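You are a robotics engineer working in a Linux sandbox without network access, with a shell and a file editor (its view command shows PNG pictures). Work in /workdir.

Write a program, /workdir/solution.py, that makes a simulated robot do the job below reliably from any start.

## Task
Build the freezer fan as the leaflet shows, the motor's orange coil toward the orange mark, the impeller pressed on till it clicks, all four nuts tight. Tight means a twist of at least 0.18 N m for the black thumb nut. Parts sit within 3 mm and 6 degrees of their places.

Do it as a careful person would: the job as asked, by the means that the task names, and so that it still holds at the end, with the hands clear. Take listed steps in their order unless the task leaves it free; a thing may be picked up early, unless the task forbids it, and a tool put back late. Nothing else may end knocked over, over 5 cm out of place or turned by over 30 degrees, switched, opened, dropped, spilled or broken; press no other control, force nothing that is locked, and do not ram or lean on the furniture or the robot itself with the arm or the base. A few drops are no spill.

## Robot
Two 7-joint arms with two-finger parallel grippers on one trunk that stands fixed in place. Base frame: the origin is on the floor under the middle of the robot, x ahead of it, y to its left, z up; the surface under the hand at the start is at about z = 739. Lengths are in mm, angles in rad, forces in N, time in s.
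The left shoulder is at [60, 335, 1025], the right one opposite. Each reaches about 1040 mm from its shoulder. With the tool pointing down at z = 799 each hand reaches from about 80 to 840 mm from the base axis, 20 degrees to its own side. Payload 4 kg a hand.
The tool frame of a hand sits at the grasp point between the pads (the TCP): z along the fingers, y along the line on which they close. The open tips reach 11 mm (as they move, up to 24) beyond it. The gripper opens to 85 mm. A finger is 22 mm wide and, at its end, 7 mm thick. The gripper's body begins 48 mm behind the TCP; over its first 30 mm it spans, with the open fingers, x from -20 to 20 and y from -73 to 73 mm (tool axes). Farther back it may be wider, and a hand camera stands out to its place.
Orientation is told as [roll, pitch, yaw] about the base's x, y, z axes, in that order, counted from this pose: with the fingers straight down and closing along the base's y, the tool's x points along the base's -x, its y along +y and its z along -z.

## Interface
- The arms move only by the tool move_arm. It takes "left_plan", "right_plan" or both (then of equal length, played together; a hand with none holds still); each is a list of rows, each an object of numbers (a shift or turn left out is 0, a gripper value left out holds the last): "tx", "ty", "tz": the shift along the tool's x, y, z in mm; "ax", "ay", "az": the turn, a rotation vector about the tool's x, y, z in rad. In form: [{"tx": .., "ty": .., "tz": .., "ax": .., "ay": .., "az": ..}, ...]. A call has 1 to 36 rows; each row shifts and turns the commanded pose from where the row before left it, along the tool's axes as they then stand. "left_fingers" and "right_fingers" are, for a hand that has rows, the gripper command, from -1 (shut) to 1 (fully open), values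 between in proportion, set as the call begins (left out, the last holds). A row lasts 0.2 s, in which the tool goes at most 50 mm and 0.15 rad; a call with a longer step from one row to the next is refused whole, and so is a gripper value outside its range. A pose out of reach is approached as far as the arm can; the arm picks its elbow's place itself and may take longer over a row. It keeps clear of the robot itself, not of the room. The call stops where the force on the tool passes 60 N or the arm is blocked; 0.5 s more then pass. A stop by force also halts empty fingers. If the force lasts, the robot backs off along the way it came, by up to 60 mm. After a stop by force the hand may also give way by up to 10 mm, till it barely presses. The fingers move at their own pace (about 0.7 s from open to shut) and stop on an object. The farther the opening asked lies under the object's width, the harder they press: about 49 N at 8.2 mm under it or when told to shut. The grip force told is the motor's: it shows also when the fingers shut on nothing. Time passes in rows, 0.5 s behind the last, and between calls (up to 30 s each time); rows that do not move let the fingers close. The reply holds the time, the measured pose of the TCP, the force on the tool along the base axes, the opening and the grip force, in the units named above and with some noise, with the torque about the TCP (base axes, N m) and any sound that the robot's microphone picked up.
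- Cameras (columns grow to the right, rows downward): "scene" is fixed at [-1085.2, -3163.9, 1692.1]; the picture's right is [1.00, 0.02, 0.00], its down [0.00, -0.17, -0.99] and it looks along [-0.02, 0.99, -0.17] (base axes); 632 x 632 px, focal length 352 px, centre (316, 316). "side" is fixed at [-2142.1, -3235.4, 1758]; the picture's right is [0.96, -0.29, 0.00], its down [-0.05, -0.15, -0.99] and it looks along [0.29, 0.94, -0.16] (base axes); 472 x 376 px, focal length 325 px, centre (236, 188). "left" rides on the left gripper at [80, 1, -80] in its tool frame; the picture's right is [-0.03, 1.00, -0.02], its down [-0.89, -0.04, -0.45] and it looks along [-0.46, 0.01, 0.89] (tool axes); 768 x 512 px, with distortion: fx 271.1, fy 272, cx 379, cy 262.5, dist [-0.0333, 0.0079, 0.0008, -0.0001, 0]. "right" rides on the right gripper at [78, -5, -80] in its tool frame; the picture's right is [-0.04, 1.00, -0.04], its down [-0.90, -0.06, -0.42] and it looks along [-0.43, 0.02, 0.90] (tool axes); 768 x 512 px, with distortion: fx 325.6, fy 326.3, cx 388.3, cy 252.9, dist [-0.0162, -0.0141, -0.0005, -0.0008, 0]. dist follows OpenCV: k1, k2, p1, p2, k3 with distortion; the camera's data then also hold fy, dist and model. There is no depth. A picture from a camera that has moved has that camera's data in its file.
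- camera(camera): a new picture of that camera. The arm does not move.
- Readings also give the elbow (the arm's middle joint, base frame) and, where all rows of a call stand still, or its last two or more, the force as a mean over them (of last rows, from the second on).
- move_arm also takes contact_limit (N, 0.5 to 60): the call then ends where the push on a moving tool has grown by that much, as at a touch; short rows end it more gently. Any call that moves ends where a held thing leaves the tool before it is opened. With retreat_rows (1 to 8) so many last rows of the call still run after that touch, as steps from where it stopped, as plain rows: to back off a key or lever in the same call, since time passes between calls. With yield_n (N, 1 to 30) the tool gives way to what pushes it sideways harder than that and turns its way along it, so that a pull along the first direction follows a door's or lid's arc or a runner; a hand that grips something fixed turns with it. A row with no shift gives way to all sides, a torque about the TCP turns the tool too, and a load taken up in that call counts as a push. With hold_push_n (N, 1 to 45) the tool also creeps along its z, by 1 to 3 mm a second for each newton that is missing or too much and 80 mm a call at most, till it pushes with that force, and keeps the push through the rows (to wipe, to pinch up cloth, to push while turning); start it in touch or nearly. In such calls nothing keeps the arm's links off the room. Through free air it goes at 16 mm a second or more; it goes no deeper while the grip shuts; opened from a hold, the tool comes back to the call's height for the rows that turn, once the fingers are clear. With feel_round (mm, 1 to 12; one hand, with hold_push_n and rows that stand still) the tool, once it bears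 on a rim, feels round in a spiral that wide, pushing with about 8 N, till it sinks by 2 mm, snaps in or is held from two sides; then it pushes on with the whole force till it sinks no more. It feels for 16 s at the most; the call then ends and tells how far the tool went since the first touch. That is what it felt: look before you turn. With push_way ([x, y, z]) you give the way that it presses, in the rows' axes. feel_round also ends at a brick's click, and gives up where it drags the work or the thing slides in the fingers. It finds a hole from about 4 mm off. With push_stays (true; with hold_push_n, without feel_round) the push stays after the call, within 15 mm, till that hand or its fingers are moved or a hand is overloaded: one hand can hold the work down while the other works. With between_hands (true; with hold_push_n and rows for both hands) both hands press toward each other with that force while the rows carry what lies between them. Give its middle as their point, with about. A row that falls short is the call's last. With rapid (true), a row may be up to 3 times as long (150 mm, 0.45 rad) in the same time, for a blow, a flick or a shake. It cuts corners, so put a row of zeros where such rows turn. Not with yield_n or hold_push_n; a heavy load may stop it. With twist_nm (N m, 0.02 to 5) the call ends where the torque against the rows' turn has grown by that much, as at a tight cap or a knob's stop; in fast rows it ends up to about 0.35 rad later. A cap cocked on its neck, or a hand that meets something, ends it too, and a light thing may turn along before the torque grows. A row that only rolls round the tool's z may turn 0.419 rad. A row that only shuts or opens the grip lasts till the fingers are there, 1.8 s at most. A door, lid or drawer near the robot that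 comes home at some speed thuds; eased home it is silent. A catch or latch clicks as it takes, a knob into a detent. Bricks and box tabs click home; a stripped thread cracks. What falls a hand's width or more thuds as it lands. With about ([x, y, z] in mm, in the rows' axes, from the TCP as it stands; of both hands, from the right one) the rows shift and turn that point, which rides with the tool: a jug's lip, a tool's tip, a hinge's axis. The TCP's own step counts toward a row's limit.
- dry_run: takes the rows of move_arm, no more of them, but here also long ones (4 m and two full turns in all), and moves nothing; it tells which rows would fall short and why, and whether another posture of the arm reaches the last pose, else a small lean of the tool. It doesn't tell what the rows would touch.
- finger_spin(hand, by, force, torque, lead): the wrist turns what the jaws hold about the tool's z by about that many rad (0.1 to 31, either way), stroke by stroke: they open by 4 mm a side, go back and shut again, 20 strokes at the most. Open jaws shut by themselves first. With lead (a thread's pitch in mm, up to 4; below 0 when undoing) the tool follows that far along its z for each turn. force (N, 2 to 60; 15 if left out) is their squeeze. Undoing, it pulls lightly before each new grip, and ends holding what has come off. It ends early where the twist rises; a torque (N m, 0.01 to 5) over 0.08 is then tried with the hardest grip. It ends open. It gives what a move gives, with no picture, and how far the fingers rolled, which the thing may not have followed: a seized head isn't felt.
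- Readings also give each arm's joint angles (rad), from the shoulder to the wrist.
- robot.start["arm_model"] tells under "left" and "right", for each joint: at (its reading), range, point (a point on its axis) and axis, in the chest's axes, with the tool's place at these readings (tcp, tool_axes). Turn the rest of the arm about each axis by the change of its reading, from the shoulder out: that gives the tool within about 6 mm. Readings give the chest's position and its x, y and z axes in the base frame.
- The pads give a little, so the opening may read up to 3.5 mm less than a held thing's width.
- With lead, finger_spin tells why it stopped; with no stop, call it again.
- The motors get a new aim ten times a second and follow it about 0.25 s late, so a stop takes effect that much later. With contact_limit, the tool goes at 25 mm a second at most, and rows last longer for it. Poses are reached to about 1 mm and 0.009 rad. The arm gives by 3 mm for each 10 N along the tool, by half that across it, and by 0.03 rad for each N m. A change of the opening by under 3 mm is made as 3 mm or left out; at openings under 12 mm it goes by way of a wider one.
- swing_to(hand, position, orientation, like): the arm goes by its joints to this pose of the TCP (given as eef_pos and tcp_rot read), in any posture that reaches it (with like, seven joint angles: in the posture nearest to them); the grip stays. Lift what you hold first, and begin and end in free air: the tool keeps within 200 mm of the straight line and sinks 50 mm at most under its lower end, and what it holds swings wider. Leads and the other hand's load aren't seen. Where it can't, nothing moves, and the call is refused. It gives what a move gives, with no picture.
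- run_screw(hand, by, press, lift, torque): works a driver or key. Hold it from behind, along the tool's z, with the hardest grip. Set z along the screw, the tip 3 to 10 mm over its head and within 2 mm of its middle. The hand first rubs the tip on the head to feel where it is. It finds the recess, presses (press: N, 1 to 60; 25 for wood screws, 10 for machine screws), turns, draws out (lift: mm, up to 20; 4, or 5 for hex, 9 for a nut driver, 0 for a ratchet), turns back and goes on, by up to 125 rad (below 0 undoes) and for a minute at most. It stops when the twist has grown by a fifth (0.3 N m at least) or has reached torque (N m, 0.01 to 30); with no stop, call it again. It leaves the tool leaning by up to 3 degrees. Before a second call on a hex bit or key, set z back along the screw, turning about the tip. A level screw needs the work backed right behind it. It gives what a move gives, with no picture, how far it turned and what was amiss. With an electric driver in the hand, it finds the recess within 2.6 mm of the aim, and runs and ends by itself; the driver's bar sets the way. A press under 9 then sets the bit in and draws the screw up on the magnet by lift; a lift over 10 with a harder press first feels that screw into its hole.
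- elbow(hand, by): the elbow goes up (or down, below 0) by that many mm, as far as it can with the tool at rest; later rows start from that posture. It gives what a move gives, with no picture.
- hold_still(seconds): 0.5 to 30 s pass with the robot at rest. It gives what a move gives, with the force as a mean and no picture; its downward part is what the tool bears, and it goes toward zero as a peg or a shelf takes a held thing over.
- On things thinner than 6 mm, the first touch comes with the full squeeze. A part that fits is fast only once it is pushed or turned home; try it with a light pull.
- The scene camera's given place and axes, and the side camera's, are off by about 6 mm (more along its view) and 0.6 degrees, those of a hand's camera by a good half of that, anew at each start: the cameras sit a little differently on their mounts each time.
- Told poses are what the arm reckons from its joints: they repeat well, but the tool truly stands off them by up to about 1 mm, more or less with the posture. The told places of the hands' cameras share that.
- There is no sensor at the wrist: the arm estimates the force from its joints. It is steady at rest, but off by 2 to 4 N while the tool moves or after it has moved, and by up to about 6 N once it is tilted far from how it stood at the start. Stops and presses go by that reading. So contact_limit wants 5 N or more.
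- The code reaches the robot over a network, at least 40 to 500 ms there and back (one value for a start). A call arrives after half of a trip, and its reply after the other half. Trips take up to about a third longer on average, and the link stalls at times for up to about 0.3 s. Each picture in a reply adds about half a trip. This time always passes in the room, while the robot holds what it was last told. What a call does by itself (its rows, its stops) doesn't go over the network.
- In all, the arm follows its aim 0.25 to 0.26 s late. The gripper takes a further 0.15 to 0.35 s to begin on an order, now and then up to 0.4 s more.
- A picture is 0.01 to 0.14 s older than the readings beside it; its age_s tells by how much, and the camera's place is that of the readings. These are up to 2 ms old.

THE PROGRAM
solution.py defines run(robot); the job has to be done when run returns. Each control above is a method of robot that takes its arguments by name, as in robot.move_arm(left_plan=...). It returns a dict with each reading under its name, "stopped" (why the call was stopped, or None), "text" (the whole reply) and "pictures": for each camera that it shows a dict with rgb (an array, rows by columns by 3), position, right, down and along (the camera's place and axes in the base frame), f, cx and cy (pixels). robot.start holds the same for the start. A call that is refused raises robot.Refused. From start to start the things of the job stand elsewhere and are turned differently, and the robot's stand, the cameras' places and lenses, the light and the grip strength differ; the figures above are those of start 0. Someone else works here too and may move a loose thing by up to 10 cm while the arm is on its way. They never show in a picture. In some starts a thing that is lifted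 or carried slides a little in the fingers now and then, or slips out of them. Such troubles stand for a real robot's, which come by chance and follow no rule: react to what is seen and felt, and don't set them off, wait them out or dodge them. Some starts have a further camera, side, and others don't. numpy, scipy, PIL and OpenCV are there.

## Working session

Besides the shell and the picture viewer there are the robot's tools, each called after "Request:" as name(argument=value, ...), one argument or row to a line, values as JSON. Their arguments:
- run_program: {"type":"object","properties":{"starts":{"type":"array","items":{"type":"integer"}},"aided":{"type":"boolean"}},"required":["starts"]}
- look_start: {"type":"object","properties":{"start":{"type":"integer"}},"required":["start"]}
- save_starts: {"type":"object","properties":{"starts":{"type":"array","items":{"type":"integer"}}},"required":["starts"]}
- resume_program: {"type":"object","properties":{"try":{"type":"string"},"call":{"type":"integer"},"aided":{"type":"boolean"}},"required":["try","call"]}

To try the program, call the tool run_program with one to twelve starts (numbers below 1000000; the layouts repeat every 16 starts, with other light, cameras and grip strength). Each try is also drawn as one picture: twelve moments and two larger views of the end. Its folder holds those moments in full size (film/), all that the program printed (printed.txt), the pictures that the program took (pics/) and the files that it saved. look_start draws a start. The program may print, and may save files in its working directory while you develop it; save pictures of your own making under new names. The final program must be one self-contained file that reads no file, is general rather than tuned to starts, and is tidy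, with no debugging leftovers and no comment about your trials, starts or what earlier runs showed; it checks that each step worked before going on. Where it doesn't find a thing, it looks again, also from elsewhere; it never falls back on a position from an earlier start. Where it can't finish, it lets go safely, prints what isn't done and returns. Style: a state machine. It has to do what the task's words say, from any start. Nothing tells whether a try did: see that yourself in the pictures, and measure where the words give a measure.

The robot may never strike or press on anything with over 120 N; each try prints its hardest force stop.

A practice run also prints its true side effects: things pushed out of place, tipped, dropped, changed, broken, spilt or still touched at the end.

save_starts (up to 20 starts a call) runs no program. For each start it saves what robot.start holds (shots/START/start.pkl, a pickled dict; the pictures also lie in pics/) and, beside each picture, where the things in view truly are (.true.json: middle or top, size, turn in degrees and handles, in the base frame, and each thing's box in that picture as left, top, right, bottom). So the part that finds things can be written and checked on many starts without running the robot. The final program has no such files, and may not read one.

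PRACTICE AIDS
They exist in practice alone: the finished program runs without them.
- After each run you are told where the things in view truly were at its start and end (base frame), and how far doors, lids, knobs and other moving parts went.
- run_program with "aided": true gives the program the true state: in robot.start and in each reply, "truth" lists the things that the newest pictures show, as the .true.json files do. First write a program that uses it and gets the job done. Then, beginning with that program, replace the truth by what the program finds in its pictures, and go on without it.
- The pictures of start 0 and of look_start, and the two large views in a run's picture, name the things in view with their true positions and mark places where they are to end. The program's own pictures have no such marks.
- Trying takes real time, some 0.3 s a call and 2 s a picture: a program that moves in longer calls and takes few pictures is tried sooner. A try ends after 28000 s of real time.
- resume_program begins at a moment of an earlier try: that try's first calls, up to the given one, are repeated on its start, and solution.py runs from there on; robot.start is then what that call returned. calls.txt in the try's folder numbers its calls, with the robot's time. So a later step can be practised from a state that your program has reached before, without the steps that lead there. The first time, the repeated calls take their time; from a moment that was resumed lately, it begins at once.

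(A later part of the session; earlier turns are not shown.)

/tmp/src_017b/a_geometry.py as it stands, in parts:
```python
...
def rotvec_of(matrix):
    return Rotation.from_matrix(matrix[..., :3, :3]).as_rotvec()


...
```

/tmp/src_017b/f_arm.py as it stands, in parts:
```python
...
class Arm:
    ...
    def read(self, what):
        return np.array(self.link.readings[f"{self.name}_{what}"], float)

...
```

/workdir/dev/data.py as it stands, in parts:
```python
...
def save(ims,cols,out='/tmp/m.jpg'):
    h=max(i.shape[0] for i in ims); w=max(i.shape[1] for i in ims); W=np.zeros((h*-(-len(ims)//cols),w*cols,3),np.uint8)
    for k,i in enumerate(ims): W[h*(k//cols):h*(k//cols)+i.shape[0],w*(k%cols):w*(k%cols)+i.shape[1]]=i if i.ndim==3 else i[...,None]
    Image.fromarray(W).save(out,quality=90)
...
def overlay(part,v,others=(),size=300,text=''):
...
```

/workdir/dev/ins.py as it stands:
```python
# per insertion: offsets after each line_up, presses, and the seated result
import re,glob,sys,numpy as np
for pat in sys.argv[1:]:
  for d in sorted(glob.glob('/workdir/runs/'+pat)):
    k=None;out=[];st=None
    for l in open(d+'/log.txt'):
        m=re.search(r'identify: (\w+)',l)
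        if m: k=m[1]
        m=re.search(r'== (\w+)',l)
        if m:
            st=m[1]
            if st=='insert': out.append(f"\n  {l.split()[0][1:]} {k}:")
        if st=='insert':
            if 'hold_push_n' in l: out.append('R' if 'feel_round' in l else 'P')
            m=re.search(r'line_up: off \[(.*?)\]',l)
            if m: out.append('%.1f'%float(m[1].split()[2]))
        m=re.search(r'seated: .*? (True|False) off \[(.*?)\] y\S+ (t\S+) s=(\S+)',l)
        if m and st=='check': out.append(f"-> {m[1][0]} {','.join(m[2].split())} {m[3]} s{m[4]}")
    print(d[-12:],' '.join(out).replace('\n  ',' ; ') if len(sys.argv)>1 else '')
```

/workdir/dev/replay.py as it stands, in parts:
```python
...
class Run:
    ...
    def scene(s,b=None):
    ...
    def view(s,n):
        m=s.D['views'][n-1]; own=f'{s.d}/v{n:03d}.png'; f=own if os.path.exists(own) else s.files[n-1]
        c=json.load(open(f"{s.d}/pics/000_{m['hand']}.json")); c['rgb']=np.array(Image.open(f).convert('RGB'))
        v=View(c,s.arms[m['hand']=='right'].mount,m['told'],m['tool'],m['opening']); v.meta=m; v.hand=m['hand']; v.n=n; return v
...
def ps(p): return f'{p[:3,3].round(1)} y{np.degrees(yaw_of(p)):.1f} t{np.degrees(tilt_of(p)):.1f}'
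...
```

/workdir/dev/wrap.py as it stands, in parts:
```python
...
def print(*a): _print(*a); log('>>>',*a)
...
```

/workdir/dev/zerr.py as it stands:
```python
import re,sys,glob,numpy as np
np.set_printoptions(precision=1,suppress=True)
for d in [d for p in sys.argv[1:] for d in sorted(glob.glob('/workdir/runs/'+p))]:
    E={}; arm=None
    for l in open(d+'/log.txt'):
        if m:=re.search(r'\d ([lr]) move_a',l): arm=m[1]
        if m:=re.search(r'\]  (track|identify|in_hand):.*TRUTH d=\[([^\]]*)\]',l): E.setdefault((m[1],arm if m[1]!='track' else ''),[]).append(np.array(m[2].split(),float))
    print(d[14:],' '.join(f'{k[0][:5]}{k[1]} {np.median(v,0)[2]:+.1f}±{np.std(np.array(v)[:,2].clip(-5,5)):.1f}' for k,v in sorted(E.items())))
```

Request:
run_program(
  starts=[173,177,178,179,182,191,164,168,171,165],
  aided=true,
)

```text
start 173: the program ran to its end; ended at 2668 s after 752 calls; force stops 0; side effects: none; picture: runs/018_start173/film.png
truly, at the start (base frame, mm): fan base plate middle [528.0, 39.0, 800.0], turned 0.0 degrees; motor cushion middle [347.0, 336.0, 759.0], turned -4.0 degrees; fan motor middle [420.0, 332.0, 785.0], turned -89.0 degrees; drip ring middle [590.0, -301.0, 757.0], turned -157.0 degrees; fan shroud middle [594.0, 340.0, 771.0], turned -118.0 degrees; fan guard middle [574.0, -162.0, 760.0], turned -14.0 degrees; fan spacer middle [460.0, 286.0, 777.0], turned 63.0 degrees; fan spacer middle [379.0, 451.0, 777.0], turned 18.0 degrees; fan spacer middle [430.0, 381.0, 777.0], turned -153.0 degrees; fan spacer middle [621.0, 222.0, 777.0], turned 10.0 degrees; fan impeller middle [404.0, -176.0, 767.0], turned -136.0 degrees; black thumb nut middle [489.0, -268.0, 760.0], turned -144.0 degrees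; black thumb nut middle [540.0, -315.0, 760.0], turned -160.0 degrees; black thumb nut middle [637.0, 446.0, 760.0], turned -110.0 degrees; black thumb nut middle [467.0, -358.0, 760.0], turned -19.0 degrees; fan motor board middle [489.0, 336.0, 748.0], turned -91.0 degrees
truly, at the end (base frame, mm): fan base plate middle [534.0, 49.0, 800.0], turned 3.0 degrees; motor cushion middle [535.0, 50.0, 757.0], turned 3.0 degrees; fan motor middle [535.0, 41.0, 788.0], turned 3.0 degrees; drip ring middle [535.0, 50.0, 797.0], turned -115.0 degrees; fan shroud middle [535.0, 49.0, 819.0], turned -177.0 degrees; fan guard middle [534.0, 50.0, 845.0], turned 3.0 degrees; fan spacer middle [600.0, -10.0, 775.0], turned 37.0 degrees; fan spacer middle [593.0, 114.0, 775.0], turned -14.0 degrees; fan spacer middle [470.0, 107.0, 775.0], turned 178.0 degrees; fan spacer middle [476.0, -16.0, 775.0], turned 13.0 degrees; fan impeller middle [534.0, 49.0, 818.0], turned -119.0 degrees; black thumb nut middle [599.0, -9.0, 847.0], turned -65.0 degrees; black thumb nut middle [470.0, 108.0, 847.0], turned -77.0 degrees; black thumb nut middle [593.0, 114.0, 847.0], turned -87.0 degrees; black thumb nut middle [476.0, -16.0, 847.0], turned 80.0 degrees; fan motor board middle [489.0, 336.0, 748.0], turned -91.0 degrees
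truly, parts that move: cleaning cupboard first door turns from 0 (shut) to 95 (open) degrees: 0 at the start, 0 to 0 on the way, 0 at the end
base plate and 14 parts found
pick: the hand met something on its way down
cushion fitted
motor fitted
drip ring fitted
impeller fitted
impeller clicked
spacer fitted
spacer fitted
spacer fitted
spacer fitted
shroud fitted
guard fitted
nut fitted
inspect: the nut is not where it was seen
nut fitted
nut fitted
nut fitted
nut run down
nut run down
nut run down
nut run down
nut tightened with about 0.84 N m
nut tightened with about 0.81 N m
nut tightened with about 0.51 N m
nut tightened with about 0.26 N m
The fan is built.

start 177: the program ran to its end; ended at 2583 s after 708 calls; force stops 0; side effects: none; picture: runs/018_start177/film.png
truly, at the start (base frame, mm): fan base plate middle [643.0, -44.0, 786.0], turned -117.0 degrees; motor cushion middle [560.0, 314.0, 747.0], turned 125.0 degrees; fan motor middle [436.0, 205.0, 773.0], turned 106.0 degrees; drip ring middle [417.0, 364.0, 745.0], turned 111.0 degrees; fan shroud middle [648.0, 163.0, 758.0], turned 26.0 degrees; fan guard middle [663.0, -275.0, 748.0], turned 172.0 degrees; fan spacer middle [549.0, 160.0, 765.0], turned 37.0 degrees; fan spacer middle [775.0, 145.0, 755.0], turned 153.0 degrees; fan spacer middle [651.0, 269.0, 765.0], turned -134.0 degrees; fan spacer middle [506.0, 124.0, 765.0], turned -159.0 degrees; fan impeller middle [506.0, -239.0, 754.0], turned -154.0 degrees; black thumb nut middle [540.0, -361.0, 748.0], turned -160.0 degrees; black thumb nut middle [476.0, -450.0, 748.0], turned -177.0 degrees; black thumb nut middle [564.0, -424.0, 748.0], turned 65.0 degrees; black thumb nut middle [648.0, -445.0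, 748.0], turned 168.0 degrees; fan motor board middle [574.0, 246.0, 736.0], turned -84.0 degrees
truly, at the end (base frame, mm): fan base plate middle [561.0, -19.0, 786.0], turned -124.0 degrees; fan motor middle [554.0, -14.0, 774.0], turned -124.0 degrees; drip ring middle [561.0, -19.0, 783.0], turned 58.0 degrees; fan shroud middle [561.0, -19.0, 804.0], turned -34.0 degrees; fan guard middle [561.0, -19.0, 829.0], turned -124.0 degrees; fan spacer middle [545.0, 65.0, 762.0], turned -63.0 degrees; fan spacer middle [478.0, -35.0, 762.0], turned -113.0 degrees; fan spacer middle [577.0, -103.0, 762.0], turned 173.0 degrees; fan impeller middle [560.0, -19.0, 803.0], turned -142.0 degrees; black thumb nut middle [544.0, 64.0, 832.0], turned -114.0 degrees; black thumb nut middle [477.0, -35.0, 832.0], turned -128.0 degrees; black thumb nut middle [644.0, -3.0, 832.0], turned 103.0 degrees; black thumb nut middle [577.0, -102.0, 832.0], turned -151.0 degrees; cleaning cupboard first door middle [120.0, 516.0, 945.0], turned to 0.0 degrees (shut 0.0, open 95.0); fan guard board middle [580.0, -329.0, 736.0], turned -93.0 degrees; fan motor board middle [574.0, 246.0, 736.0], turned -84.0 degrees
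truly, parts that move: cleaning cupboard first door turns from 0 (shut) to 95 (open) degrees: 0 at the start, 0 to 0 on the way, 0 at the end
base plate and 14 parts found
fan pulled within reach
cushion fitted
motor fitted
drip ring fitted
impeller fitted
impeller clicked
spacer fitted
spacer fitted
spacer fitted
spacer fitted
shroud fitted
guard fitted
nut fitted
nut fitted
nut fitted
nut fitted
nut run down
nut run down
nut run down
nut run down
nut tightened with about 0.31 N m
nut tightened with about 0.56 N m
nut tightened with about 0.48 N m
nut tightened with about 0.57 N m
The fan is built.

start 178: the program ran to its end; ended at 2797 s after 765 calls; force stops 0; side effects: none; picture: runs/018_start178/film.png
truly, at the start (base frame, mm): fan base plate middle [687.0, 87.0, 788.0], turned 8.0 degrees; motor cushion middle [482.0, 279.0, 749.0], turned -85.0 degrees; fan motor middle [532.0, 481.0, 774.0], turned -123.0 degrees; drip ring middle [579.0, 410.0, 747.0], turned -33.0 degrees; fan shroud middle [621.0, 263.0, 760.0], turned -27.0 degrees; fan guard middle [683.0, -150.0, 750.0], turned 161.0 degrees; fan spacer middle [586.0, 464.0, 766.0], turned -134.0 degrees; fan spacer middle [479.0, 486.0, 766.0], turned -176.0 degrees; fan spacer middle [718.0, 411.0, 766.0], turned 142.0 degrees; fan spacer middle [685.0, 469.0, 766.0], turned -80.0 degrees; fan impeller middle [541.0, -132.0, 756.0], turned -70.0 degrees; black thumb nut middle [635.0, -275.0, 749.0], turned -35.0 degrees; black thumb nut middle [466.0, -286.0, 749.0], turned 172.0 degrees; black thumb nut middle [468.0, -201.0, 749.0], turned -7.0 degrees; black thumb nut middle [642.0, -340.0, 749.0], turned 6.0 degrees; fan motor board middle [578.0, 369.0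, 738.0], turned -85.0 degrees
truly, at the end (base frame, mm): fan base plate middle [582.0, 53.0, 788.0], turned 1.0 degrees; motor cushion middle [583.0, 54.0, 747.0], turned 1.0 degrees; fan motor middle [583.0, 46.0, 776.0], turned 1.0 degrees; drip ring middle [583.0, 53.0, 785.0], turned -117.0 degrees; fan shroud middle [582.0, 53.0, 805.0], turned -89.0 degrees; fan guard middle [582.0, 54.0, 831.0], turned -179.0 degrees; fan spacer middle [640.0, 114.0, 764.0], turned -121.0 degrees; fan spacer middle [643.0, -5.0, 764.0], turned 133.0 degrees; fan spacer middle [525.0, -8.0, 764.0], turned 111.0 degrees; fan impeller middle [584.0, 54.0, 805.0], turned -64.0 degrees; black thumb nut middle [643.0, -5.0, 833.0], turned -147.0 degrees; black thumb nut middle [521.0, 111.0, 833.0], turned 76.0 degrees; black thumb nut middle [524.0, -8.0, 833.0], turned -109.0 degrees; black thumb nut middle [640.0, 114.0, 833.0], turned -159.0 degrees; cleaning cupboard first door middle [153.0, 662.0, 947.0], turned to 0.0 degrees (shut 0.0, open 95.0); fan motor board middle [578.0, 369.0, 738.0], turned -85.0 degrees
truly, parts that move: cleaning cupboard first door turns from 0 (shut) to 95 (open) degrees: 0 at the start, 0 to 0 on the way, 0 at the end
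base plate and 14 parts found
slide: the fan is still too far off
fan pulled within reach
cushion fitted
motor fitted
drip ring fitted
impeller fitted
impeller clicked
spacer fitted
spacer fitted
spacer fitted
spacer fitted
shroud fitted
guard fitted
nut fitted
nut fitted
nut fitted
nut fitted
nut run down
nut run down
run_down: a nut is still loose, 0.4 mm over the guard
nut run down
nut run down
nut tightened with about 0.61 N m
nut tightened with about 0.54 N m
nut tightened with about 0.47 N m
nut tightened with about 0.26 N m
The fan is built.

start 179: the program ran to its end; ended at 1639 s after 661 calls; force stops 0; side effects: fan board was pushed out of place; picture: runs/018_start179/film.png
truly, at the start (base frame, mm): fan base plate middle [655.0, -25.0, 785.0], turned -172.0 degrees; motor cushion middle [468.0, 156.0, 747.0], turned -90.0 degrees; fan motor middle [439.0, 248.0, 772.0], turned -92.0 degrees; drip ring middle [401.0, -397.0, 745.0], turned 46.0 degrees; fan shroud middle [727.0, 295.0, 758.0], turned 117.0 degrees; fan guard middle [623.0, -285.0, 748.0], turned 148.0 degrees; fan spacer middle [523.0, 183.0, 764.0], turned 78.0 degrees; fan spacer middle [437.0, 354.0, 764.0], turned 82.0 degrees; fan spacer middle [517.0, 309.0, 764.0], turned 32.0 degrees; fan spacer middle [699.0, 385.0, 764.0], turned -82.0 degrees; fan impeller middle [502.0, -213.0, 754.0], turned 150.0 degrees; black thumb nut middle [490.0, -288.0, 748.0], turned 20.0 degrees; black thumb nut middle [508.0, 256.0, 748.0], turned -1.0 degrees; black thumb nut middle [483.0, -407.0, 748.0], turned 70.0 degrees; black thumb nut middle [597.0, -447.0, 748.0], turned -54.0 degrees; fan motor board middle [570.0, 246.0, 736.0], turned -90.0 degrees
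truly, at the end (base frame, mm): fan base plate middle [524.0, 227.0, 785.0], turned -39.0 degrees; motor cushion middle [523.0, 227.0, 745.0], turned 141.0 degrees; fan motor middle [518.0, 222.0, 774.0], turned -39.0 degrees; drip ring middle [522.0, 228.0, 783.0], turned -139.0 degrees; fan shroud middle [712.0, 492.0, 757.0], turned 104.0 degrees; fan guard middle [623.0, -285.0, 748.0], turned 148.0 degrees; fan spacer middle [441.0, 218.0, 762.0], turned 144.0 degrees; fan spacer middle [533.0, 145.0, 762.0], turned 178.0 degrees; fan spacer middle [515.0, 310.0, 762.0], turned 32.0 degrees; fan spacer middle [606.0, 236.0, 762.0], turned 33.0 degrees; fan impeller middle [523.0, 228.0, 802.0], turned -84.0 degrees; black thumb nut middle [490.0, -288.0, 748.0], turned 20.0 degrees; black thumb nut middle [483.0, -407.0, 748.0], turned 70.0 degrees; black thumb nut middle [597.0, -447.0, 748.0], turned -54.0 degrees; cleaning cupboard first door middle [176.0, 588.0, 946.0], turned to 0.0 degrees (shut 0.0, open 95.0); fan guard board middle [570.0, -301.0, 736.0], turned -101.0 degrees
truly, parts that move: cleaning cupboard first door turns from 0 (shut) to 95 (open) degrees: 0 at the start, 0 to 0 on the way, 0 at the end
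base plate and 14 parts found
fan pulled within reach
insert: the cushion does not go on
cushion fitted
motor fitted
drip ring fitted
impeller fitted
impeller clicked
insert: the spacer sticks on its way down
spacer fitted
spacer fitted
spacer fitted
insert: the spacer sticks on its way down
recover: the fan was not found
recover: the fan was not found
recover: the fan was not found
recover: the fan was not found
recover: the fan was not found
recover: the fan was not found
recover: the fan was not found
recover: the fan was not found
recover: the fan was not found
recover: the fan was not found
recover: the fan was not found
recover: the fan was not found
recover: the fan was not found
recover: the fan was not found
Not done: 1 x spacer not fitted, 1 x shroud not fitted, 1 x guard not fitted, 4 x nut not fitted, 4 x nut not tight

start 182: the program ran to its end; ended at 2942 s after 826 calls; force stops 0; side effects: none; picture: runs/018_start182/film.png
truly, at the start (base frame, mm): fan base plate middle [736.0, 11.0, 799.0], turned 61.0 degrees; motor cushion middle [501.0, 204.0, 762.0], turned -84.0 degrees; fan motor middle [503.0, 279.0, 787.0], turned 63.0 degrees; drip ring middle [551.0, 362.0, 760.0], turned 25.0 degrees; fan shroud middle [635.0, 265.0, 773.0], turned 165.0 degrees; fan guard middle [710.0, -200.0, 763.0], turned 9.0 degrees; fan spacer middle [689.0, 453.0, 770.0], turned -147.0 degrees; fan spacer middle [605.0, 382.0, 779.0], turned -145.0 degrees; fan spacer middle [734.0, 432.0, 779.0], turned 167.0 degrees; fan spacer middle [739.0, 341.0, 779.0], turned 164.0 degrees; fan impeller middle [560.0, -207.0, 769.0], turned 100.0 degrees; black thumb nut middle [612.0, -291.0, 763.0], turned 60.0 degrees; black thumb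 nut middle [563.0, -319.0, 763.0], turned -173.0 degrees; black thumb nut middle [672.0, -355.0, 763.0], turned 70.0 degrees; fan motor board middle [603.0, 296.0, 751.0], turned -84.0 degrees; cleaning cupboard first door middle [171.0, 552.0, 961.0], turned to 0.0 degrees (shut 0.0, open 95.0)
truly, at the end (base frame, mm): fan base plate middle [626.0, 46.0, 799.0], turned 61.0 degrees; motor cushion middle [626.0, 46.0, 760.0], turned 61.0 degrees; fan motor middle [633.0, 42.0, 788.0], turned 61.0 degrees; drip ring middle [627.0, 46.0, 797.0], turned -18.0 degrees; fan shroud middle [626.0, 47.0, 816.0], turned 151.0 degrees; fan guard middle [626.0, 47.0, 841.0], turned 61.0 degrees; fan spacer middle [704.0, 68.0, 776.0], turned -121.0 degrees; fan spacer middle [648.0, -32.0, 776.0], turned 137.0 degrees; fan spacer middle [548.0, 24.0, 776.0], turned 133.0 degrees; fan impeller middle [626.0, 46.0, 816.0], turned 116.0 degrees; black thumb nut middle [648.0, -32.0, 843.0], turned 59.0 degrees; black thumb nut middle [548.0, 24.0, 843.0], turned 133.0 degrees; black thumb nut middle [603.0, 124.0, 843.0], turned 150.0 degrees; black thumb nut middle [704.0, 69.0, 843.0], turned 95.0 degrees; cleaning cupboard first door middle [171.0, 552.0, 961.0], turned to 0.0 degrees (shut 0.0, open 95.0); fan motor board middle [603.0, 296.0, 751.0], turned -84.0 degrees
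truly, parts that move: cleaning cupboard first door turns from 0 (shut) to 95 (open) degrees: 0 at the start, 0 to 0 on the way, 0 at the end
base plate and 14 parts found
fan pulled within reach
cushion fitted
motor fitted
drip ring fitted
impeller fitted
impeller clicked
spacer fitted
spacer fitted
spacer fitted
spacer fitted
shroud fitted
guard fitted
nut fitted
nut fitted
nut fitted
nut fitted
nut run down
nut run down
nut run down
nut run down
nut tightened with about 0.35 N m
nut tightened with about 0.35 N m
tighten: a nut has borne only 0.10 N m
nut run down
nut tightened with about 0.61 N m
tighten: a nut has borne only 0.07 N m
nut run down
tighten: a nut has borne only 0.13 N m
Not done: 1 x nut not tight

start 191: the program ran to its end; ended at 2638 s after 776 calls; force stops 0; side effects: none; picture: runs/018_start191/film.png
truly, at the start (base frame, mm): fan base plate middle [584.0, 9.0, 797.0], turned 134.0 degrees; motor cushion middle [434.0, 348.0, 757.0], turned -161.0 degrees; fan motor middle [367.0, 334.0, 783.0], turned -160.0 degrees; drip ring middle [389.0, 430.0, 755.0], turned 22.0 degrees; fan shroud middle [633.0, 261.0, 768.0], turned -176.0 degrees; fan guard middle [620.0, -263.0, 758.0], turned 14.0 degrees; fan spacer middle [437.0, 257.0, 775.0], turned -129.0 degrees; fan spacer middle [472.0, 207.0, 775.0], turned -73.0 degrees; fan spacer middle [529.0, 370.0, 775.0], turned -2.0 degrees; fan spacer middle [433.0, 138.0, 750.0], turned -174.0 degrees; fan impeller middle [456.0, -255.0, 764.0], turned 68.0 degrees; black thumb nut middle [501.0, -425.0, 758.0], turned -113.0 degrees; black thumb nut middle [435.0, -366.0, 758.0], turned 61.0 degrees; black thumb nut middle [427.0, -394.0, 758.0], turned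 -62.0 degrees; black thumb nut middle [694.0, -381.0, 758.0], turned -159.0 degrees; fan motor board middle [494.0, 311.0, 745.0], turned -91.0 degrees
truly, at the end (base frame, mm): fan base plate middle [569.0, 28.0, 797.0], turned 129.0 degrees; motor cushion middle [569.0, 28.0, 754.0], turned 130.0 degrees; fan motor middle [575.0, 33.0, 784.0], turned 129.0 degrees; fan shroud middle [569.0, 28.0, 815.0], turned -141.0 degrees; fan guard middle [569.0, 28.0, 841.0], turned 40.0 degrees; fan spacer middle [655.0, 20.0, 772.0], turned -154.0 degrees; fan spacer middle [560.0, -58.0, 772.0], turned -87.0 degrees; fan spacer middle [484.0, 36.0, 772.0], turned -41.0 degrees; fan spacer middle [577.0, 114.0, 772.0], turned -164.0 degrees; fan impeller middle [569.0, 29.0, 814.0], turned 87.0 degrees; black thumb nut middle [483.0, 36.0, 843.0], turned -1.0 degrees; black thumb nut middle [577.0, 114.0, 843.0], turned 89.0 degrees; black thumb nut middle [655.0, 19.0, 843.0], turned 14.0 degrees; black thumb nut middle [560.0, -58.0, 843.0], turned -77.0 degrees; cleaning cupboard first door middle [42.0, 562.0, 954.0], turned to 0.0 degrees (shut 0.0, open 95.0); fan motor board middle [494.0, 311.0, 745.0], turned -91.0 degrees
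truly, parts that move: cleaning cupboard first door turns from 0 (shut) to 95 (open) degrees: 0 at the start, 0 to 0 on the way, 0 at the end
base plate and 14 parts found
fan pulled within reach
cushion fitted
motor fitted
drip ring fitted
impeller fitted
impeller clicked
spacer fitted
spacer fitted
spacer fitted
spacer fitted
shroud fitted
guard fitted
nut fitted
nut fitted
nut fitted
nut fitted
nut run down
nut run down
nut run down
nut run down
nut tightened with about 0.41 N m
tighten: a nut has borne only 0.14 N m
nut run down
nut tightened with about 0.38 N m
nut tightened with about 0.77 N m
nut tightened with about 0.73 N m
The fan is built.

start 164: the program ran to its end; ended at 2693 s after 748 calls; force stops 0; side effects: none; picture: runs/018_start164/film.png
truly, at the start (base frame, mm): fan base plate middle [676.0, -96.0, 802.0], turned -100.0 degrees; motor cushion middle [542.0, 124.0, 764.0], turned -91.0 degrees; fan motor middle [579.0, 229.0, 789.0], turned 22.0 degrees; drip ring middle [579.0, 338.0, 762.0], turned 63.0 degrees; fan shroud middle [687.0, 119.0, 775.0], turned -68.0 degrees; fan guard middle [727.0, -280.0, 765.0], turned -116.0 degrees; fan spacer middle [503.0, 264.0, 781.0], turned -14.0 degrees; fan spacer middle [778.0, 254.0, 781.0], turned 122.0 degrees; fan spacer middle [831.0, 136.0, 757.0], turned 88.0 degrees; fan spacer middle [681.0, 271.0, 781.0], turned 129.0 degrees; fan impeller middle [552.0, -289.0, 771.0], turned 58.0 degrees; black thumb nut middle [548.0, -368.0, 764.0], turned -109.0 degrees; black thumb nut middle [509.0, -397.0, 764.0], turned -176.0 degrees; black thumb nut middle [649.0, -437.0, 764.0], turned -78.0 degrees; black thumb nut middle [752.0, -464.0, 764.0], turned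 91.0 degrees; cleaning cupboard first door middle [223.0, 509.0, 962.0], turned to 0.0 degrees (shut 0.0, open 95.0)
truly, at the end (base frame, mm): fan base plate middle [579.0, -51.0, 802.0], turned -101.0 degrees; motor cushion middle [580.0, -52.0, 762.0], turned 79.0 degrees; fan motor middle [572.0, -50.0, 790.0], turned -101.0 degrees; fan shroud middle [579.0, -52.0, 819.0], turned -101.0 degrees; fan guard middle [579.0, -51.0, 844.0], turned -101.0 degrees; fan spacer middle [512.0, -97.0, 778.0], turned -34.0 degrees; fan spacer middle [625.0, -120.0, 778.0], turned 78.0 degrees; fan spacer middle [534.0, 16.0, 778.0], turned -107.0 degrees; fan spacer middle [648.0, -6.0, 778.0], turned 118.0 degrees; fan impeller middle [579.0, -51.0, 818.0], turned 83.0 degrees; black thumb nut middle [511.0, -97.0, 846.0], turned -5.0 degrees; black thumb nut middle [647.0, -5.0, 846.0], turned -108.0 degrees; black thumb nut middle [533.0, 17.0, 846.0], turned -30.0 degrees; black thumb nut middle [625.0, -119.0, 846.0], turned 164.0 degrees; cleaning cupboard first door middle [223.0, 509.0, 962.0], turned to 0.0 degrees (shut 0.0, open 95.0)
truly, parts that move: cleaning cupboard first door turns from 0 (shut) to 95 (open) degrees: 0 at the start, 0 to 0 on the way, 0 at the end
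base plate and 14 parts found
fan pulled within reach
cushion fitted
motor fitted
drip ring fitted
impeller fitted
impeller clicked
spacer fitted
spacer fitted
spacer fitted
spacer fitted
shroud fitted
guard fitted
nut fitted
nut fitted
nut fitted
nut fitted
nut run down
nut run down
nut run down
nut run down
nut tightened with about 0.40 N m
tighten: a nut has borne only 0.08 N m
nut run down
nut tightened with about 0.40 N m
nut tightened with about 0.37 N m
nut tightened with about 0.54 N m
The fan is built.

start 168: the program ran to its end; ended at 2658 s after 920 calls; force stops 0; side effects: none; picture: runs/018_start168/film.png
truly, at the start (base frame, mm): fan base plate middle [722.0, -82.0, 785.0], turned -53.0 degrees; motor cushion middle [592.0, 139.0, 746.0], turned -91.0 degrees; fan motor middle [606.0, 214.0, 771.0], turned -119.0 degrees; drip ring middle [599.0, 342.0, 744.0], turned -31.0 degrees; fan shroud middle [728.0, 188.0, 757.0], turned 92.0 degrees; fan guard middle [708.0, -314.0, 747.0], turned 163.0 degrees; fan spacer middle [854.0, 196.0, 763.0], turned 118.0 degrees; fan spacer middle [676.0, 317.0, 763.0], turned 38.0 degrees; fan spacer middle [826.0, 291.0, 763.0], turned 27.0 degrees; fan spacer middle [562.0, 278.0, 763.0], turned -89.0 degrees; fan impeller middle [575.0, -258.0, 753.0], turned -17.0 degrees; black thumb nut middle [522.0, -391.0, 747.0], turned 44.0 degrees; black thumb nut middle [512.0, -445.0, 747.0], turned 147.0 degrees; black thumb nut middle [486.0, -374.0, 747.0], turned 38.0 degrees; black thumb nut middle [667.0, -459.0, 747.0], turned -120.0 degrees; fan motor board middle [706.0, 223.0, 735.0], turned -91.0 degrees
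truly, at the end (base frame, mm): fan base plate middle [606.0, -75.0, 785.0], turned -56.0 degrees; motor cushion middle [606.0, -75.0, 744.0], turned -56.0 degrees; fan motor middle [600.0, -80.0, 773.0], turned -55.0 degrees; fan shroud middle [606.0, -75.0, 802.0], turned 125.0 degrees; fan guard middle [606.0, -74.0, 827.0], turned -145.0 degrees; fan spacer middle [525.0, -60.0, 761.0], turned 116.0 degrees; fan spacer middle [591.0, -156.0, 761.0], turned -43.0 degrees; fan spacer middle [622.0, 7.0, 761.0], turned -13.0 degrees; fan spacer middle [688.0, -90.0, 761.0], turned 174.0 degrees; fan impeller middle [607.0, -75.0, 801.0], turned -4.0 degrees; black thumb nut middle [687.0, -90.0, 829.0], turned 33.0 degrees; black thumb nut middle [591.0, -156.0, 829.0], turned 149.0 degrees; black thumb nut middle [621.0, 7.0, 829.0], turned 51.0 degrees; black thumb nut middle [525.0, -60.0, 829.0], turned -100.0 degrees; cleaning cupboard first door middle [315.0, 558.0, 945.0], turned to 0.0 degrees (shut 0.0, open 95.0)
truly, parts that move: cleaning cupboard first door turns from 0 (shut) to 95 (open) degrees: 0 at the start, 0 to 0 on the way, 0 at the end
base plate and 14 parts found
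fan pulled within reach
cushion fitted
motor fitted
drip ring fitted
impeller fitted
impeller clicked
spacer fitted
spacer fitted
spacer fitted
spacer fitted
shroud fitted
guard fitted
nut fitted
inspect: the nut is not where it was seen
nut fitted
nut fitted
nut fitted
nut run down
nut run down
nut run down
nut run down
tighten: a nut has borne only 0.09 N m
nut run down
nut tightened with about 0.36 N m
tighten: a nut has borne only -0.06 N m
nut run down
nut tightened with about 0.36 N m
tighten: a nut has borne only 0.10 N m
nut run down
nut tightened with about 0.34 N m
nut tightened with about 0.37 N m
The fan is built.

start 171: the program ran to its end; ended at 2614 s after 792 calls; force stops 0; side effects: none; picture: runs/018_start171/film.png
truly, at the start (base frame, mm): fan base plate middle [729.0, 92.0, 790.0], turned -1.0 degrees; motor cushion middle [528.0, 288.0, 752.0], turned -88.0 degrees; fan motor middle [515.0, 367.0, 778.0], turned 165.0 degrees; drip ring middle [639.0, 419.0, 750.0], turned 84.0 degrees; fan shroud middle [731.0, 310.0, 763.0], turned 136.0 degrees; fan guard middle [785.0, -137.0, 753.0], turned 28.0 degrees; fan spacer middle [564.0, 378.0, 770.0], turned 167.0 degrees; fan spacer middle [593.0, 475.0, 770.0], turned 178.0 degrees; fan spacer middle [687.0, 481.0, 770.0], turned -23.0 degrees; fan spacer middle [744.0, 441.0, 770.0], turned -10.0 degrees; fan impeller middle [595.0, -131.0, 760.0], turned -70.0 degrees; black thumb nut middle [563.0, -219.0, 753.0], turned 56.0 degrees; black thumb nut middle [538.0, -281.0, 753.0], turned -97.0 degrees; black thumb nut middle [708.0, -291.0, 753.0], turned -142.0 degrees; black thumb nut middle [787.0, -279.0, 753.0], turned -48.0 degrees; fan motor board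 middle [630.0, 372.0, 741.0], turned -88.0 degrees
truly, at the end (base frame, mm): fan base plate middle [585.0, 63.0, 790.0], turned -15.0 degrees; motor cushion middle [585.0, 63.0, 749.0], turned -16.0 degrees; fan motor middle [582.0, 55.0, 778.0], turned -16.0 degrees; fan shroud middle [586.0, 63.0, 808.0], turned 75.0 degrees; fan guard middle [586.0, 63.0, 833.0], turned 75.0 degrees; fan spacer middle [627.0, -10.0, 766.0], turned 121.0 degrees; fan spacer middle [513.0, 21.0, 766.0], turned 152.0 degrees; fan spacer middle [543.0, 136.0, 766.0], turned -67.0 degrees; fan spacer middle [658.0, 105.0, 766.0], turned -17.0 degrees; fan impeller middle [585.0, 62.0, 807.0], turned -81.0 degrees; black thumb nut middle [513.0, 21.0, 835.0], turned 168.0 degrees; black thumb nut middle [657.0, 105.0, 835.0], turned 125.0 degrees; black thumb nut middle [627.0, -9.0, 835.0], turned -30.0 degrees; black thumb nut middle [543.0, 135.0, 835.0], turned 98.0 degrees; cleaning cupboard first door middle [211.0, 650.0, 950.0], turned to 0.0 degrees (shut 0.0, open 95.0)
truly, parts that move: cleaning cupboard first door turns from 0 (shut) to 95 (open) degrees: 0 at the start, 0 to 0 on the way, 0 at the end
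base plate and 14 parts found
fan pulled within reach
check: the cushion does not sit in its place
cushion fitted
motor fitted
drip ring fitted
impeller fitted
impeller clicked
spacer fitted
spacer fitted
spacer fitted
spacer fitted
shroud fitted
guard fitted
nut fitted
nut fitted
nut fitted
nut fitted
nut run down
nut run down
nut run down
nut run down
nut tightened with about 0.38 N m
tighten: a nut has borne only -0.07 N m
nut run down
nut tightened with about 0.33 N m
nut tightened with about 0.27 N m
nut tightened with about 0.25 N m
The fan is built.

start 165: the program ran to its end; ended at 2543 s after 865 calls; force stops 0; side effects: none; picture: runs/018_start165/film.png
truly, at the start (base frame, mm): fan base plate middle [577.0, 32.0, 784.0], turned 81.0 degrees; motor cushion middle [401.0, 258.0, 747.0], turned -96.0 degrees; fan motor middle [376.0, 389.0, 771.0], turned -143.0 degrees; drip ring middle [428.0, 425.0, 745.0], turned -101.0 degrees; fan shroud middle [520.0, 273.0, 757.0], turned 64.0 degrees; fan guard middle [608.0, -228.0, 748.0], turned 131.0 degrees; fan spacer middle [571.0, 372.0, 763.0], turned -113.0 degrees; fan spacer middle [646.0, 210.0, 763.0], turned -117.0 degrees; fan spacer middle [671.0, 365.0, 763.0], turned 129.0 degrees; fan spacer middle [473.0, 430.0, 763.0], turned -154.0 degrees; fan impeller middle [464.0, -162.0, 754.0], turned -43.0 degrees; black thumb nut middle [502.0, -258.0, 747.0], turned 52.0 degrees; black thumb nut middle [364.0, -295.0, 747.0], turned -130.0 degrees; black thumb nut middle [610.0, -357.0, 747.0], turned 158.0 degrees; black thumb nut middle [410.0, -240.0, 747.0], turned -147.0 degrees; fan motor board middle [514.0, 328.0, 735.0], turned -96.0 degrees
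truly, at the end (base frame, mm): fan base plate middle [577.0, 33.0, 784.0], turned 76.0 degrees; fan motor middle [585.0, 32.0, 772.0], turned 76.0 degrees; drip ring middle [578.0, 34.0, 781.0], turned -146.0 degrees; fan shroud middle [578.0, 33.0, 801.0], turned 76.0 degrees; fan guard middle [578.0, 34.0, 825.0], turned 166.0 degrees; fan spacer middle [647.0, 74.0, 760.0], turned -155.0 degrees; fan spacer middle [619.0, -37.0, 760.0], turned -152.0 degrees; fan spacer middle [536.0, 103.0, 760.0], turned 81.0 degrees; fan spacer middle [508.0, -9.0, 760.0], turned -177.0 degrees; fan impeller middle [578.0, 34.0, 800.0], turned -28.0 degrees; black thumb nut middle [619.0, -37.0, 827.0], turned 111.0 degrees; black thumb nut middle [647.0, 75.0, 827.0], turned 175.0 degrees; black thumb nut middle [536.0, 103.0, 827.0], turned 172.0 degrees; black thumb nut middle [508.0, -9.0, 827.0], turned -79.0 degrees; cleaning cupboard first door middle [85.0, 602.0, 945.0], turned to 0.0 degrees (shut 0.0, open 95.0); fan motor board middle [514.0, 328.0, 735.0], turned -96.0 degrees
truly, parts that move: cleaning cupboard first door turns from 0 (shut) to 95 (open) degrees: 0 at the start, 0 to 0 on the way, 0 at the end
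base plate and 14 parts found
insert: the cushion does not go on
cushion fitted
motor fitted
drip ring fitted
impeller fitted
impeller clicked
spacer fitted
spacer fitted
spacer fitted
spacer fitted
shroud fitted
guard fitted
nut fitted
pick: the nut is not under the hand
nut fitted
nut fitted
inspect: the nut is not where it was seen
nut fitted
nut run down
nut run down
nut run down
nut run down
tighten: a nut has borne only 0.11 N m
nut run down
nut tightened with about 0.36 N m
nut tightened with about 0.36 N m
nut tightened with about 0.35 N m
nut tightened with about 0.39 N m
The fan is built.
```

```bash
cd /workdir; python dev/zerr.py '018*'; for d in runs/018_*; do echo "${d:14} $(grep -B2 'true_heights' $d/log.txt | grep move_a | sed -E 's/.* ([lr]) move_a .*\} \[[^,]*, [^,]*, ([0-9.]+)\] \[([^,]*), ([^,]*),.*F \[[^,]*, [^,]*, ([^]]*)\].*/\1 \2 \3 \4 \5/' | awk 'NR%2{z=$2;next}{printf "%s %+.1f lean %.2f F%s | ",$1,$2-z+10,sqrt($3*$3+$4*$4),$5}')"; done; python dev/ins.py '018_*' | tr ';' '\n' | grep -E "cush|spac|018" | sed -E 's/ -> ([TF]).*/ \1/; s/ (cush|spa)[a-z]*//' | tr '\n' ';' | sed 's/;018/\n018/g'
```

```text
018_start164 identl -0.2±0.3 identr -0.8±0.3 in_hal -0.2±0.5 in_har -0.9±0.7 track +0.8±0.5
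018_start165 identl -0.2±0.4 identr +0.3±0.4 in_hal +2.3±2.1 in_har +0.4±0.9 track +0.6±0.3
018_start168 identl +0.0±0.2 identr -0.3±0.5 in_hal -0.5±0.4 in_har +0.0±0.4 track +0.3±0.2
018_start171 identl -0.5±1.3 identr +0.2±0.4 in_hal -0.2±0.8 in_har +0.3±0.3 track +1.6±0.2
018_start173 identl -0.7±0.8 identr -0.6±0.3 in_hal -1.0±0.4 in_har -0.1±0.5 track +1.1±0.2
018_start177 identl +0.5±0.4 identr +0.4±0.5 in_hal +0.3±0.3 in_har +0.3±0.3 track +1.3±0.2
018_start178 identl -2.0±0.4 identr +0.5±0.3 in_hal -2.6±0.6 in_har -0.1±0.4 track -0.3±0.6
018_start179 identl +2.9±0.3 identr +0.8±0.1 in_hal +2.6±0.6 in_har +0.0±0.4 track +2.3±0.3
018_start182 identl -0.2±0.2 identr +0.6±0.3 in_hal +0.0±0.4 in_har +0.4±0.7 track +1.4±0.3
018_start191 identl -0.6±0.3 identr -0.4±0.5 in_hal -0.4±0.5 in_har +0.2±0.3 track +0.5±0.3
164 l +2.1 lean 0.00 F2.1 | r +0.3 lean 0.00 F0.3 | 
165 l -0.5 lean 0.00 F1.7 | r -0.8 lean 0.01 F1.3 | 
168 l -0.3 lean 0.22 F1.6 | r -0.5 lean 0.00 F0.5 | 
171 l -1.3 lean 0.01 F-0.6 | r -1.6 lean 0.22 F4.4 | 
173 l -0.6 lean 0.00 F0.6 | r -1.0 lean 0.00 F1.7 | 
177 l -0.4 lean 0.00 F2.6 | r +0.0 lean 0.00 F1.0 | 
178 l -1.0 lean 0.01 F1.0 | r -0.5 lean 0.00 F2.3 | 
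179 l -1.7 lean 0.01 F6.2 | r -2.9 lean 0.00 F2.9 | 
182 l -0.8 lean 0.00 F2.4 | r -0.4 lean 0.00 F0.9 | 
191 l +0.5 lean 0.00 F1.6 | r +0.2 lean 0.00 F2.6 | 
018_start164  ; 126: T; 252: 88.3 T; 277: 87.5 T; 303: 88.3 T; 328: 88.8 T
018_start165  ; 113: 6.1 11.4 6.2 10.5 10.1 11.1 9.2 11.3 5.8 11.6 8.5 11.1 8.6 10.9 5.5 11.3 5.9 11.8 5.7 11.8 5.7 11.5 5.8 11.1  ; 202: T; 310: 86.9 T; 335: 87.5 T; 360: 86.8 T; 385: 87.1 T
018_start168  ; 124: T; 232: 89.3 T; 257: 89.1 T; 283: 88.8 T; 308: 89.0 T
018_start171  ; 126: F; 245: 89.5 T; 270: 89.7 T; 295: 90.3 T; 320: 89.5 T
018_start173  ; 132: 3.5 12.7 T; 247: 95.6 T; 272: 94.4 T; 297: 94.5 T; 322: 94.4 T
018_start177  ; 125: T; 235: 91.2 T; 260: 91.4 T; 286: 91.5 T; 312: 91.9 T
018_start178  ; 145: T; 255: 90.0 T; 280: 90.3 T; 305: 90.7 T; 330: 90.5 T
018_start179  ; 127: 3.2 10.8 7.5 11.3 5.8 12.0 3.6 11.3 3.6 11.0 3.8 11.8 6.0 11.6 3.9 11.8 4.3 11.3 6.0 11.3 6.6 11.9 5.9 11.7  ; 215: T; 324: 88.2 2.2 2.2 P 2.2 P 2.1  ; 364: 87.8 1.5 T; 393: 89.1 T; 418: 87.8 1.7 T; 445: 87.9 2.8 2.8 P 2.7 P 2.5
018_start182  ; 126: T; 236: 86.9 T; 261: 87.3 T; 286: 86.5 T; 311: 86.3 T
018_start191  ; 126: T; 237: 93.0 T; 262: 93.4 T; 287: 93.3 T; 312: 93.4 T;
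```

```bash
cd /workdir && grep -h "true_heights\|map_bench" runs/018_start17[89]/log.txt | cut -c1-120; cat > /tmp/a.py <<'E'
exec(open('/workdir/dev/replay.py').read())
for d in sorted(glob.glob('/workdir/runs/01[578]*/state.pkl'),key=lambda d:int(d.split('start')[1].split('/')[0])%16):
    R=Run(os.path.dirname(d)); b=R.states[0][1]; 
    print(d[14:26],int(d.split('start')[1].split('/')[0])%16,f"{b['scale']:.4f}",ps(b['plate']),*(f"{a.mount.error[:3,3].round(1)} {np.degrees(rotvec_of(a.mount.error)).round(2)}" for a in R.arms))
R=Run('018_start179'); S=R.scene()
save([overlay(S.plate,R.view(n),(),380,str(n)) for n in range(31,41)],5)
E
python /tmp/a.py | sed -E 's/ +/ /g; s/\[ /[/g; s/ \]/]/g'
```

```text
[30 p12]  map_bench: level 731.3 front 381.0 boards 163386 leaflet [925.01 126.19 868.99] [225.31 159.33   2.  ] room (n
[68 p30]  map_bench: level 730.3 front 381.0 boards 164196 leaflet [923.98 124.2  866.61] [223.67 158.11   2.  ] room (n
[92 p40]  true_heights: left mount [1.54 1.24 0.47] (0.1s)
[96 p40]  true_heights: right mount [ 0.81 -3.49 -7.03] (0.1s)
[30 p12]  map_bench: level 741.4 front 387.0 boards 174546 leaflet [890.6   28.69 849.2 ] [174.92 122.04   2.  ] room (n
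[67 p30]  map_bench: level 734.1 front 387.0 boards 177273 leaflet [913.56 -17.48 871.49] [224.04 158.39   2.  ] room (n
[92 p40]  true_heights: left mount [0.05 2.76 0.76] (0.1s)
[97 p40]  true_heights: right mount [ 0.55 -1.81  3.64] (0.1s)
017_start160 0 0.9675 [624.2 -154. 739.9] y-139.5 t0.2 [-1.5 0.8 0.1] [0.16 -0.37 -0.1] [0.8 2. -1.8] [-0.25 0.24 0.27]
018_start177 1 0.9661 [643.4 -44.7 731.1] y-116.9 t0.1 [3.2 3.7 0.3] [-0.14 0.27 0.07] [-2.8 -1.4 -3.3] [0.19 -0.08 -0.11]
015_start161 1 0.9661 [642.4 -44.4 731.4] y-116.9 t0.1 [0.8 3.8 -0.5] [-0.15 -0.13 0.29] [-2. 2.2 -6.4] [0.14 0.17 -0.13]
015_start162 2 0.9568 [686.6 87.1 734.] y8.4 t0.1 [-0.6 -0.5 -1.1] [-0.17 -0.29 0.35] [0.9 0.4 -5.2] [-0.47 0.27 -0.17]
018_start178 2 0.9562 [686.8 88.1 732.5] y8.4 t0.1 [1.5 1.2 0.5] [-0.08 0.46 -0.1] [0.8 -3.5 -7.] [0.27 0.06 -0.37]
015_start163 3 0.9424 [654.9 -25.5 730.8] y-171.9 t0.1 [-2. -1.1 -6.6] [0.09 0.02 -0.25] [-0.9 0.5 1.7] [-0.47 0.13 0.3]
018_start179 3 0.9382 [654.7 -24.9 732.7] y-171.9 t0.4 [0. 2.8 0.8] [-0.01 0.56 -0.14] [0.6 -1.8 3.6] [-0.01 0.16 0.63]
017_start164 4 0.9356 [675.6 -97.4 747.3] y-99.8 t0.2 [-1.2 0.6 -4.8] [-0.23 0.24 -0.18] [-1.7 -1.7 11.] [-0.38 0.02 -0.38]
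015_start164 4 0.9352 [675.4 -97.4 748.5] y-99.8 t0.2 [-1. 1.2 -5.7] [-0.22 0.23 -0.19] [-1.8 -1.1 10.1] [-0.35 0.03 -0.42]
018_start164 4 0.9356 [675.5 -97.2 748.3] y-99.8 t0.2 [-1. 1.6 -6.4] [-0.2 0.24 -0.17] [-1.8 -1.9 11.5] [-0.36 0.02 -0.39]
017_start165 5 0.9256 [576.8 31.4 730.7] y80.6 t0.1 [-3.2 -1.6 3.1] [-0.14 0.49 0.28] [0.4 -1.8 -5.6] [-0. -0.03 -0.34]
018_start165 5 0.9258 [576.6 31.5 730.7] y80.7 t0.1 [-2.6 -1.4 3.] [-0.13 0.43 0.26] [0.7 -1.8 -5.3] [0.02 -0.05 -0.37]
015_start166 6 0.9217 [735.3 9.9 748.2] y60.6 t0.2 [-2.9 1.1 1.2] [-0.4 -0.03 0.59] [-3.2 1.4 -8.5] [0.01 -0.1 -0.08]
018_start182 6 0.9236 [735.8 11.1 747.] y60.7 t0.2 [-0.1 -0.4 4.3] [-0.1 0.2 0.35] [3.8 -5.4 -0.8] [-0.44 0.23 0.38]
017_start167 7 0.9957 [619.9 30.8 739.3] y-92.4 t0.1 [-0.9 -0.9 -2.6] [-0.12 -0.12 0.39] [-2. -1.4 3.7] [-0.14 -0.19 0.33]
018_start168 8 0.9433 [721.8 -81.4 730.2] y-52.8 t0.0 [-0.1 1.6 6.7] [-0.02 0.06 0.13] [-1.5 2.2 -1.6] [0.4 -0.07 -0.05]
017_start168 8 0.9434 [721.5 -81.2 731.2] y-52.7 t0.0 [-0.3 2. 5.7] [-0.03 0.08 0.13] [-1.3 2.6 -2.5] [0.38 -0.1 -0.04]
017_start169 9 0.9470 [689.6 -87.7 728.5] y85.8 t0.1 [0.9 -3.9 3.3] [-0.03 -0.25 0.03] [-3.4 -4. 1.1] [-0.11 0.18 -0.47]
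017_start170 10 0.9260 [685.1 69.7 736.] y-163.6 t0.1 [-1.4 0.8 0.2] [-0.16 0.11 -0.19] [-0.7 3.5 2.3] [-0.08 0.23 0.43]
017_start171 11 0.9488 [729.4 91.7 737.9] y-1.0 t0.3 [-3.2 3.2 3.] [-0. 0.3 -0.2] [0.7 -0.2 2.1] [-0.17 0.46 0.21]
018_start171 11 0.9490 [729.7 91.9 736.4] y-0.9 t0.2 [-3. 2.1 4.4] [-0.05 0.29 -0.18] [1. -0.9 3.9] [-0.19 0.41 0.19]
017_start172 12 0.9784 [564.1 -29.9 731.2] y-107.4 t0.1 [-2.3 -2. -7.8] [-0.06 -0.25 0.3] [0. -5.6 -7.4] [0.07 0.16 0.21]
018_start173 13 0.9970 [527.5 38.8 743.3] y-0.4 t0.1 [-1.3 -4.6 3.3] [0.34 -0.06 -0.26] [0.3 -1.1 -4.9] [0.01 -0.02 -0.17]
017_start174 14 0.9779 [706.7 -83.3 737.5] y-129.5 t0.1 [0.9 -1. 3.7] [0.2 -0.05 0.11] [-2.6 -0.8 -0.2] [0.18 0.16 -0.56]
018_start191 15 0.9844 [584.9 9.9 740.2] y134.4 t0.1 [2.8 -0.5 -6.1] [-0.32 0.02 0.02] [-2.3 -5. -0.6] [-0.06 0.2 0.07]
015_start175 15 0.9828 [584.2 9.9 740.] y134.4 t0.1 [2.2 -0.2 0.3] [0.18 -0.26 0.08] [-1.1 -0.6 1.3] [0.08 -0.38 -0.]
```

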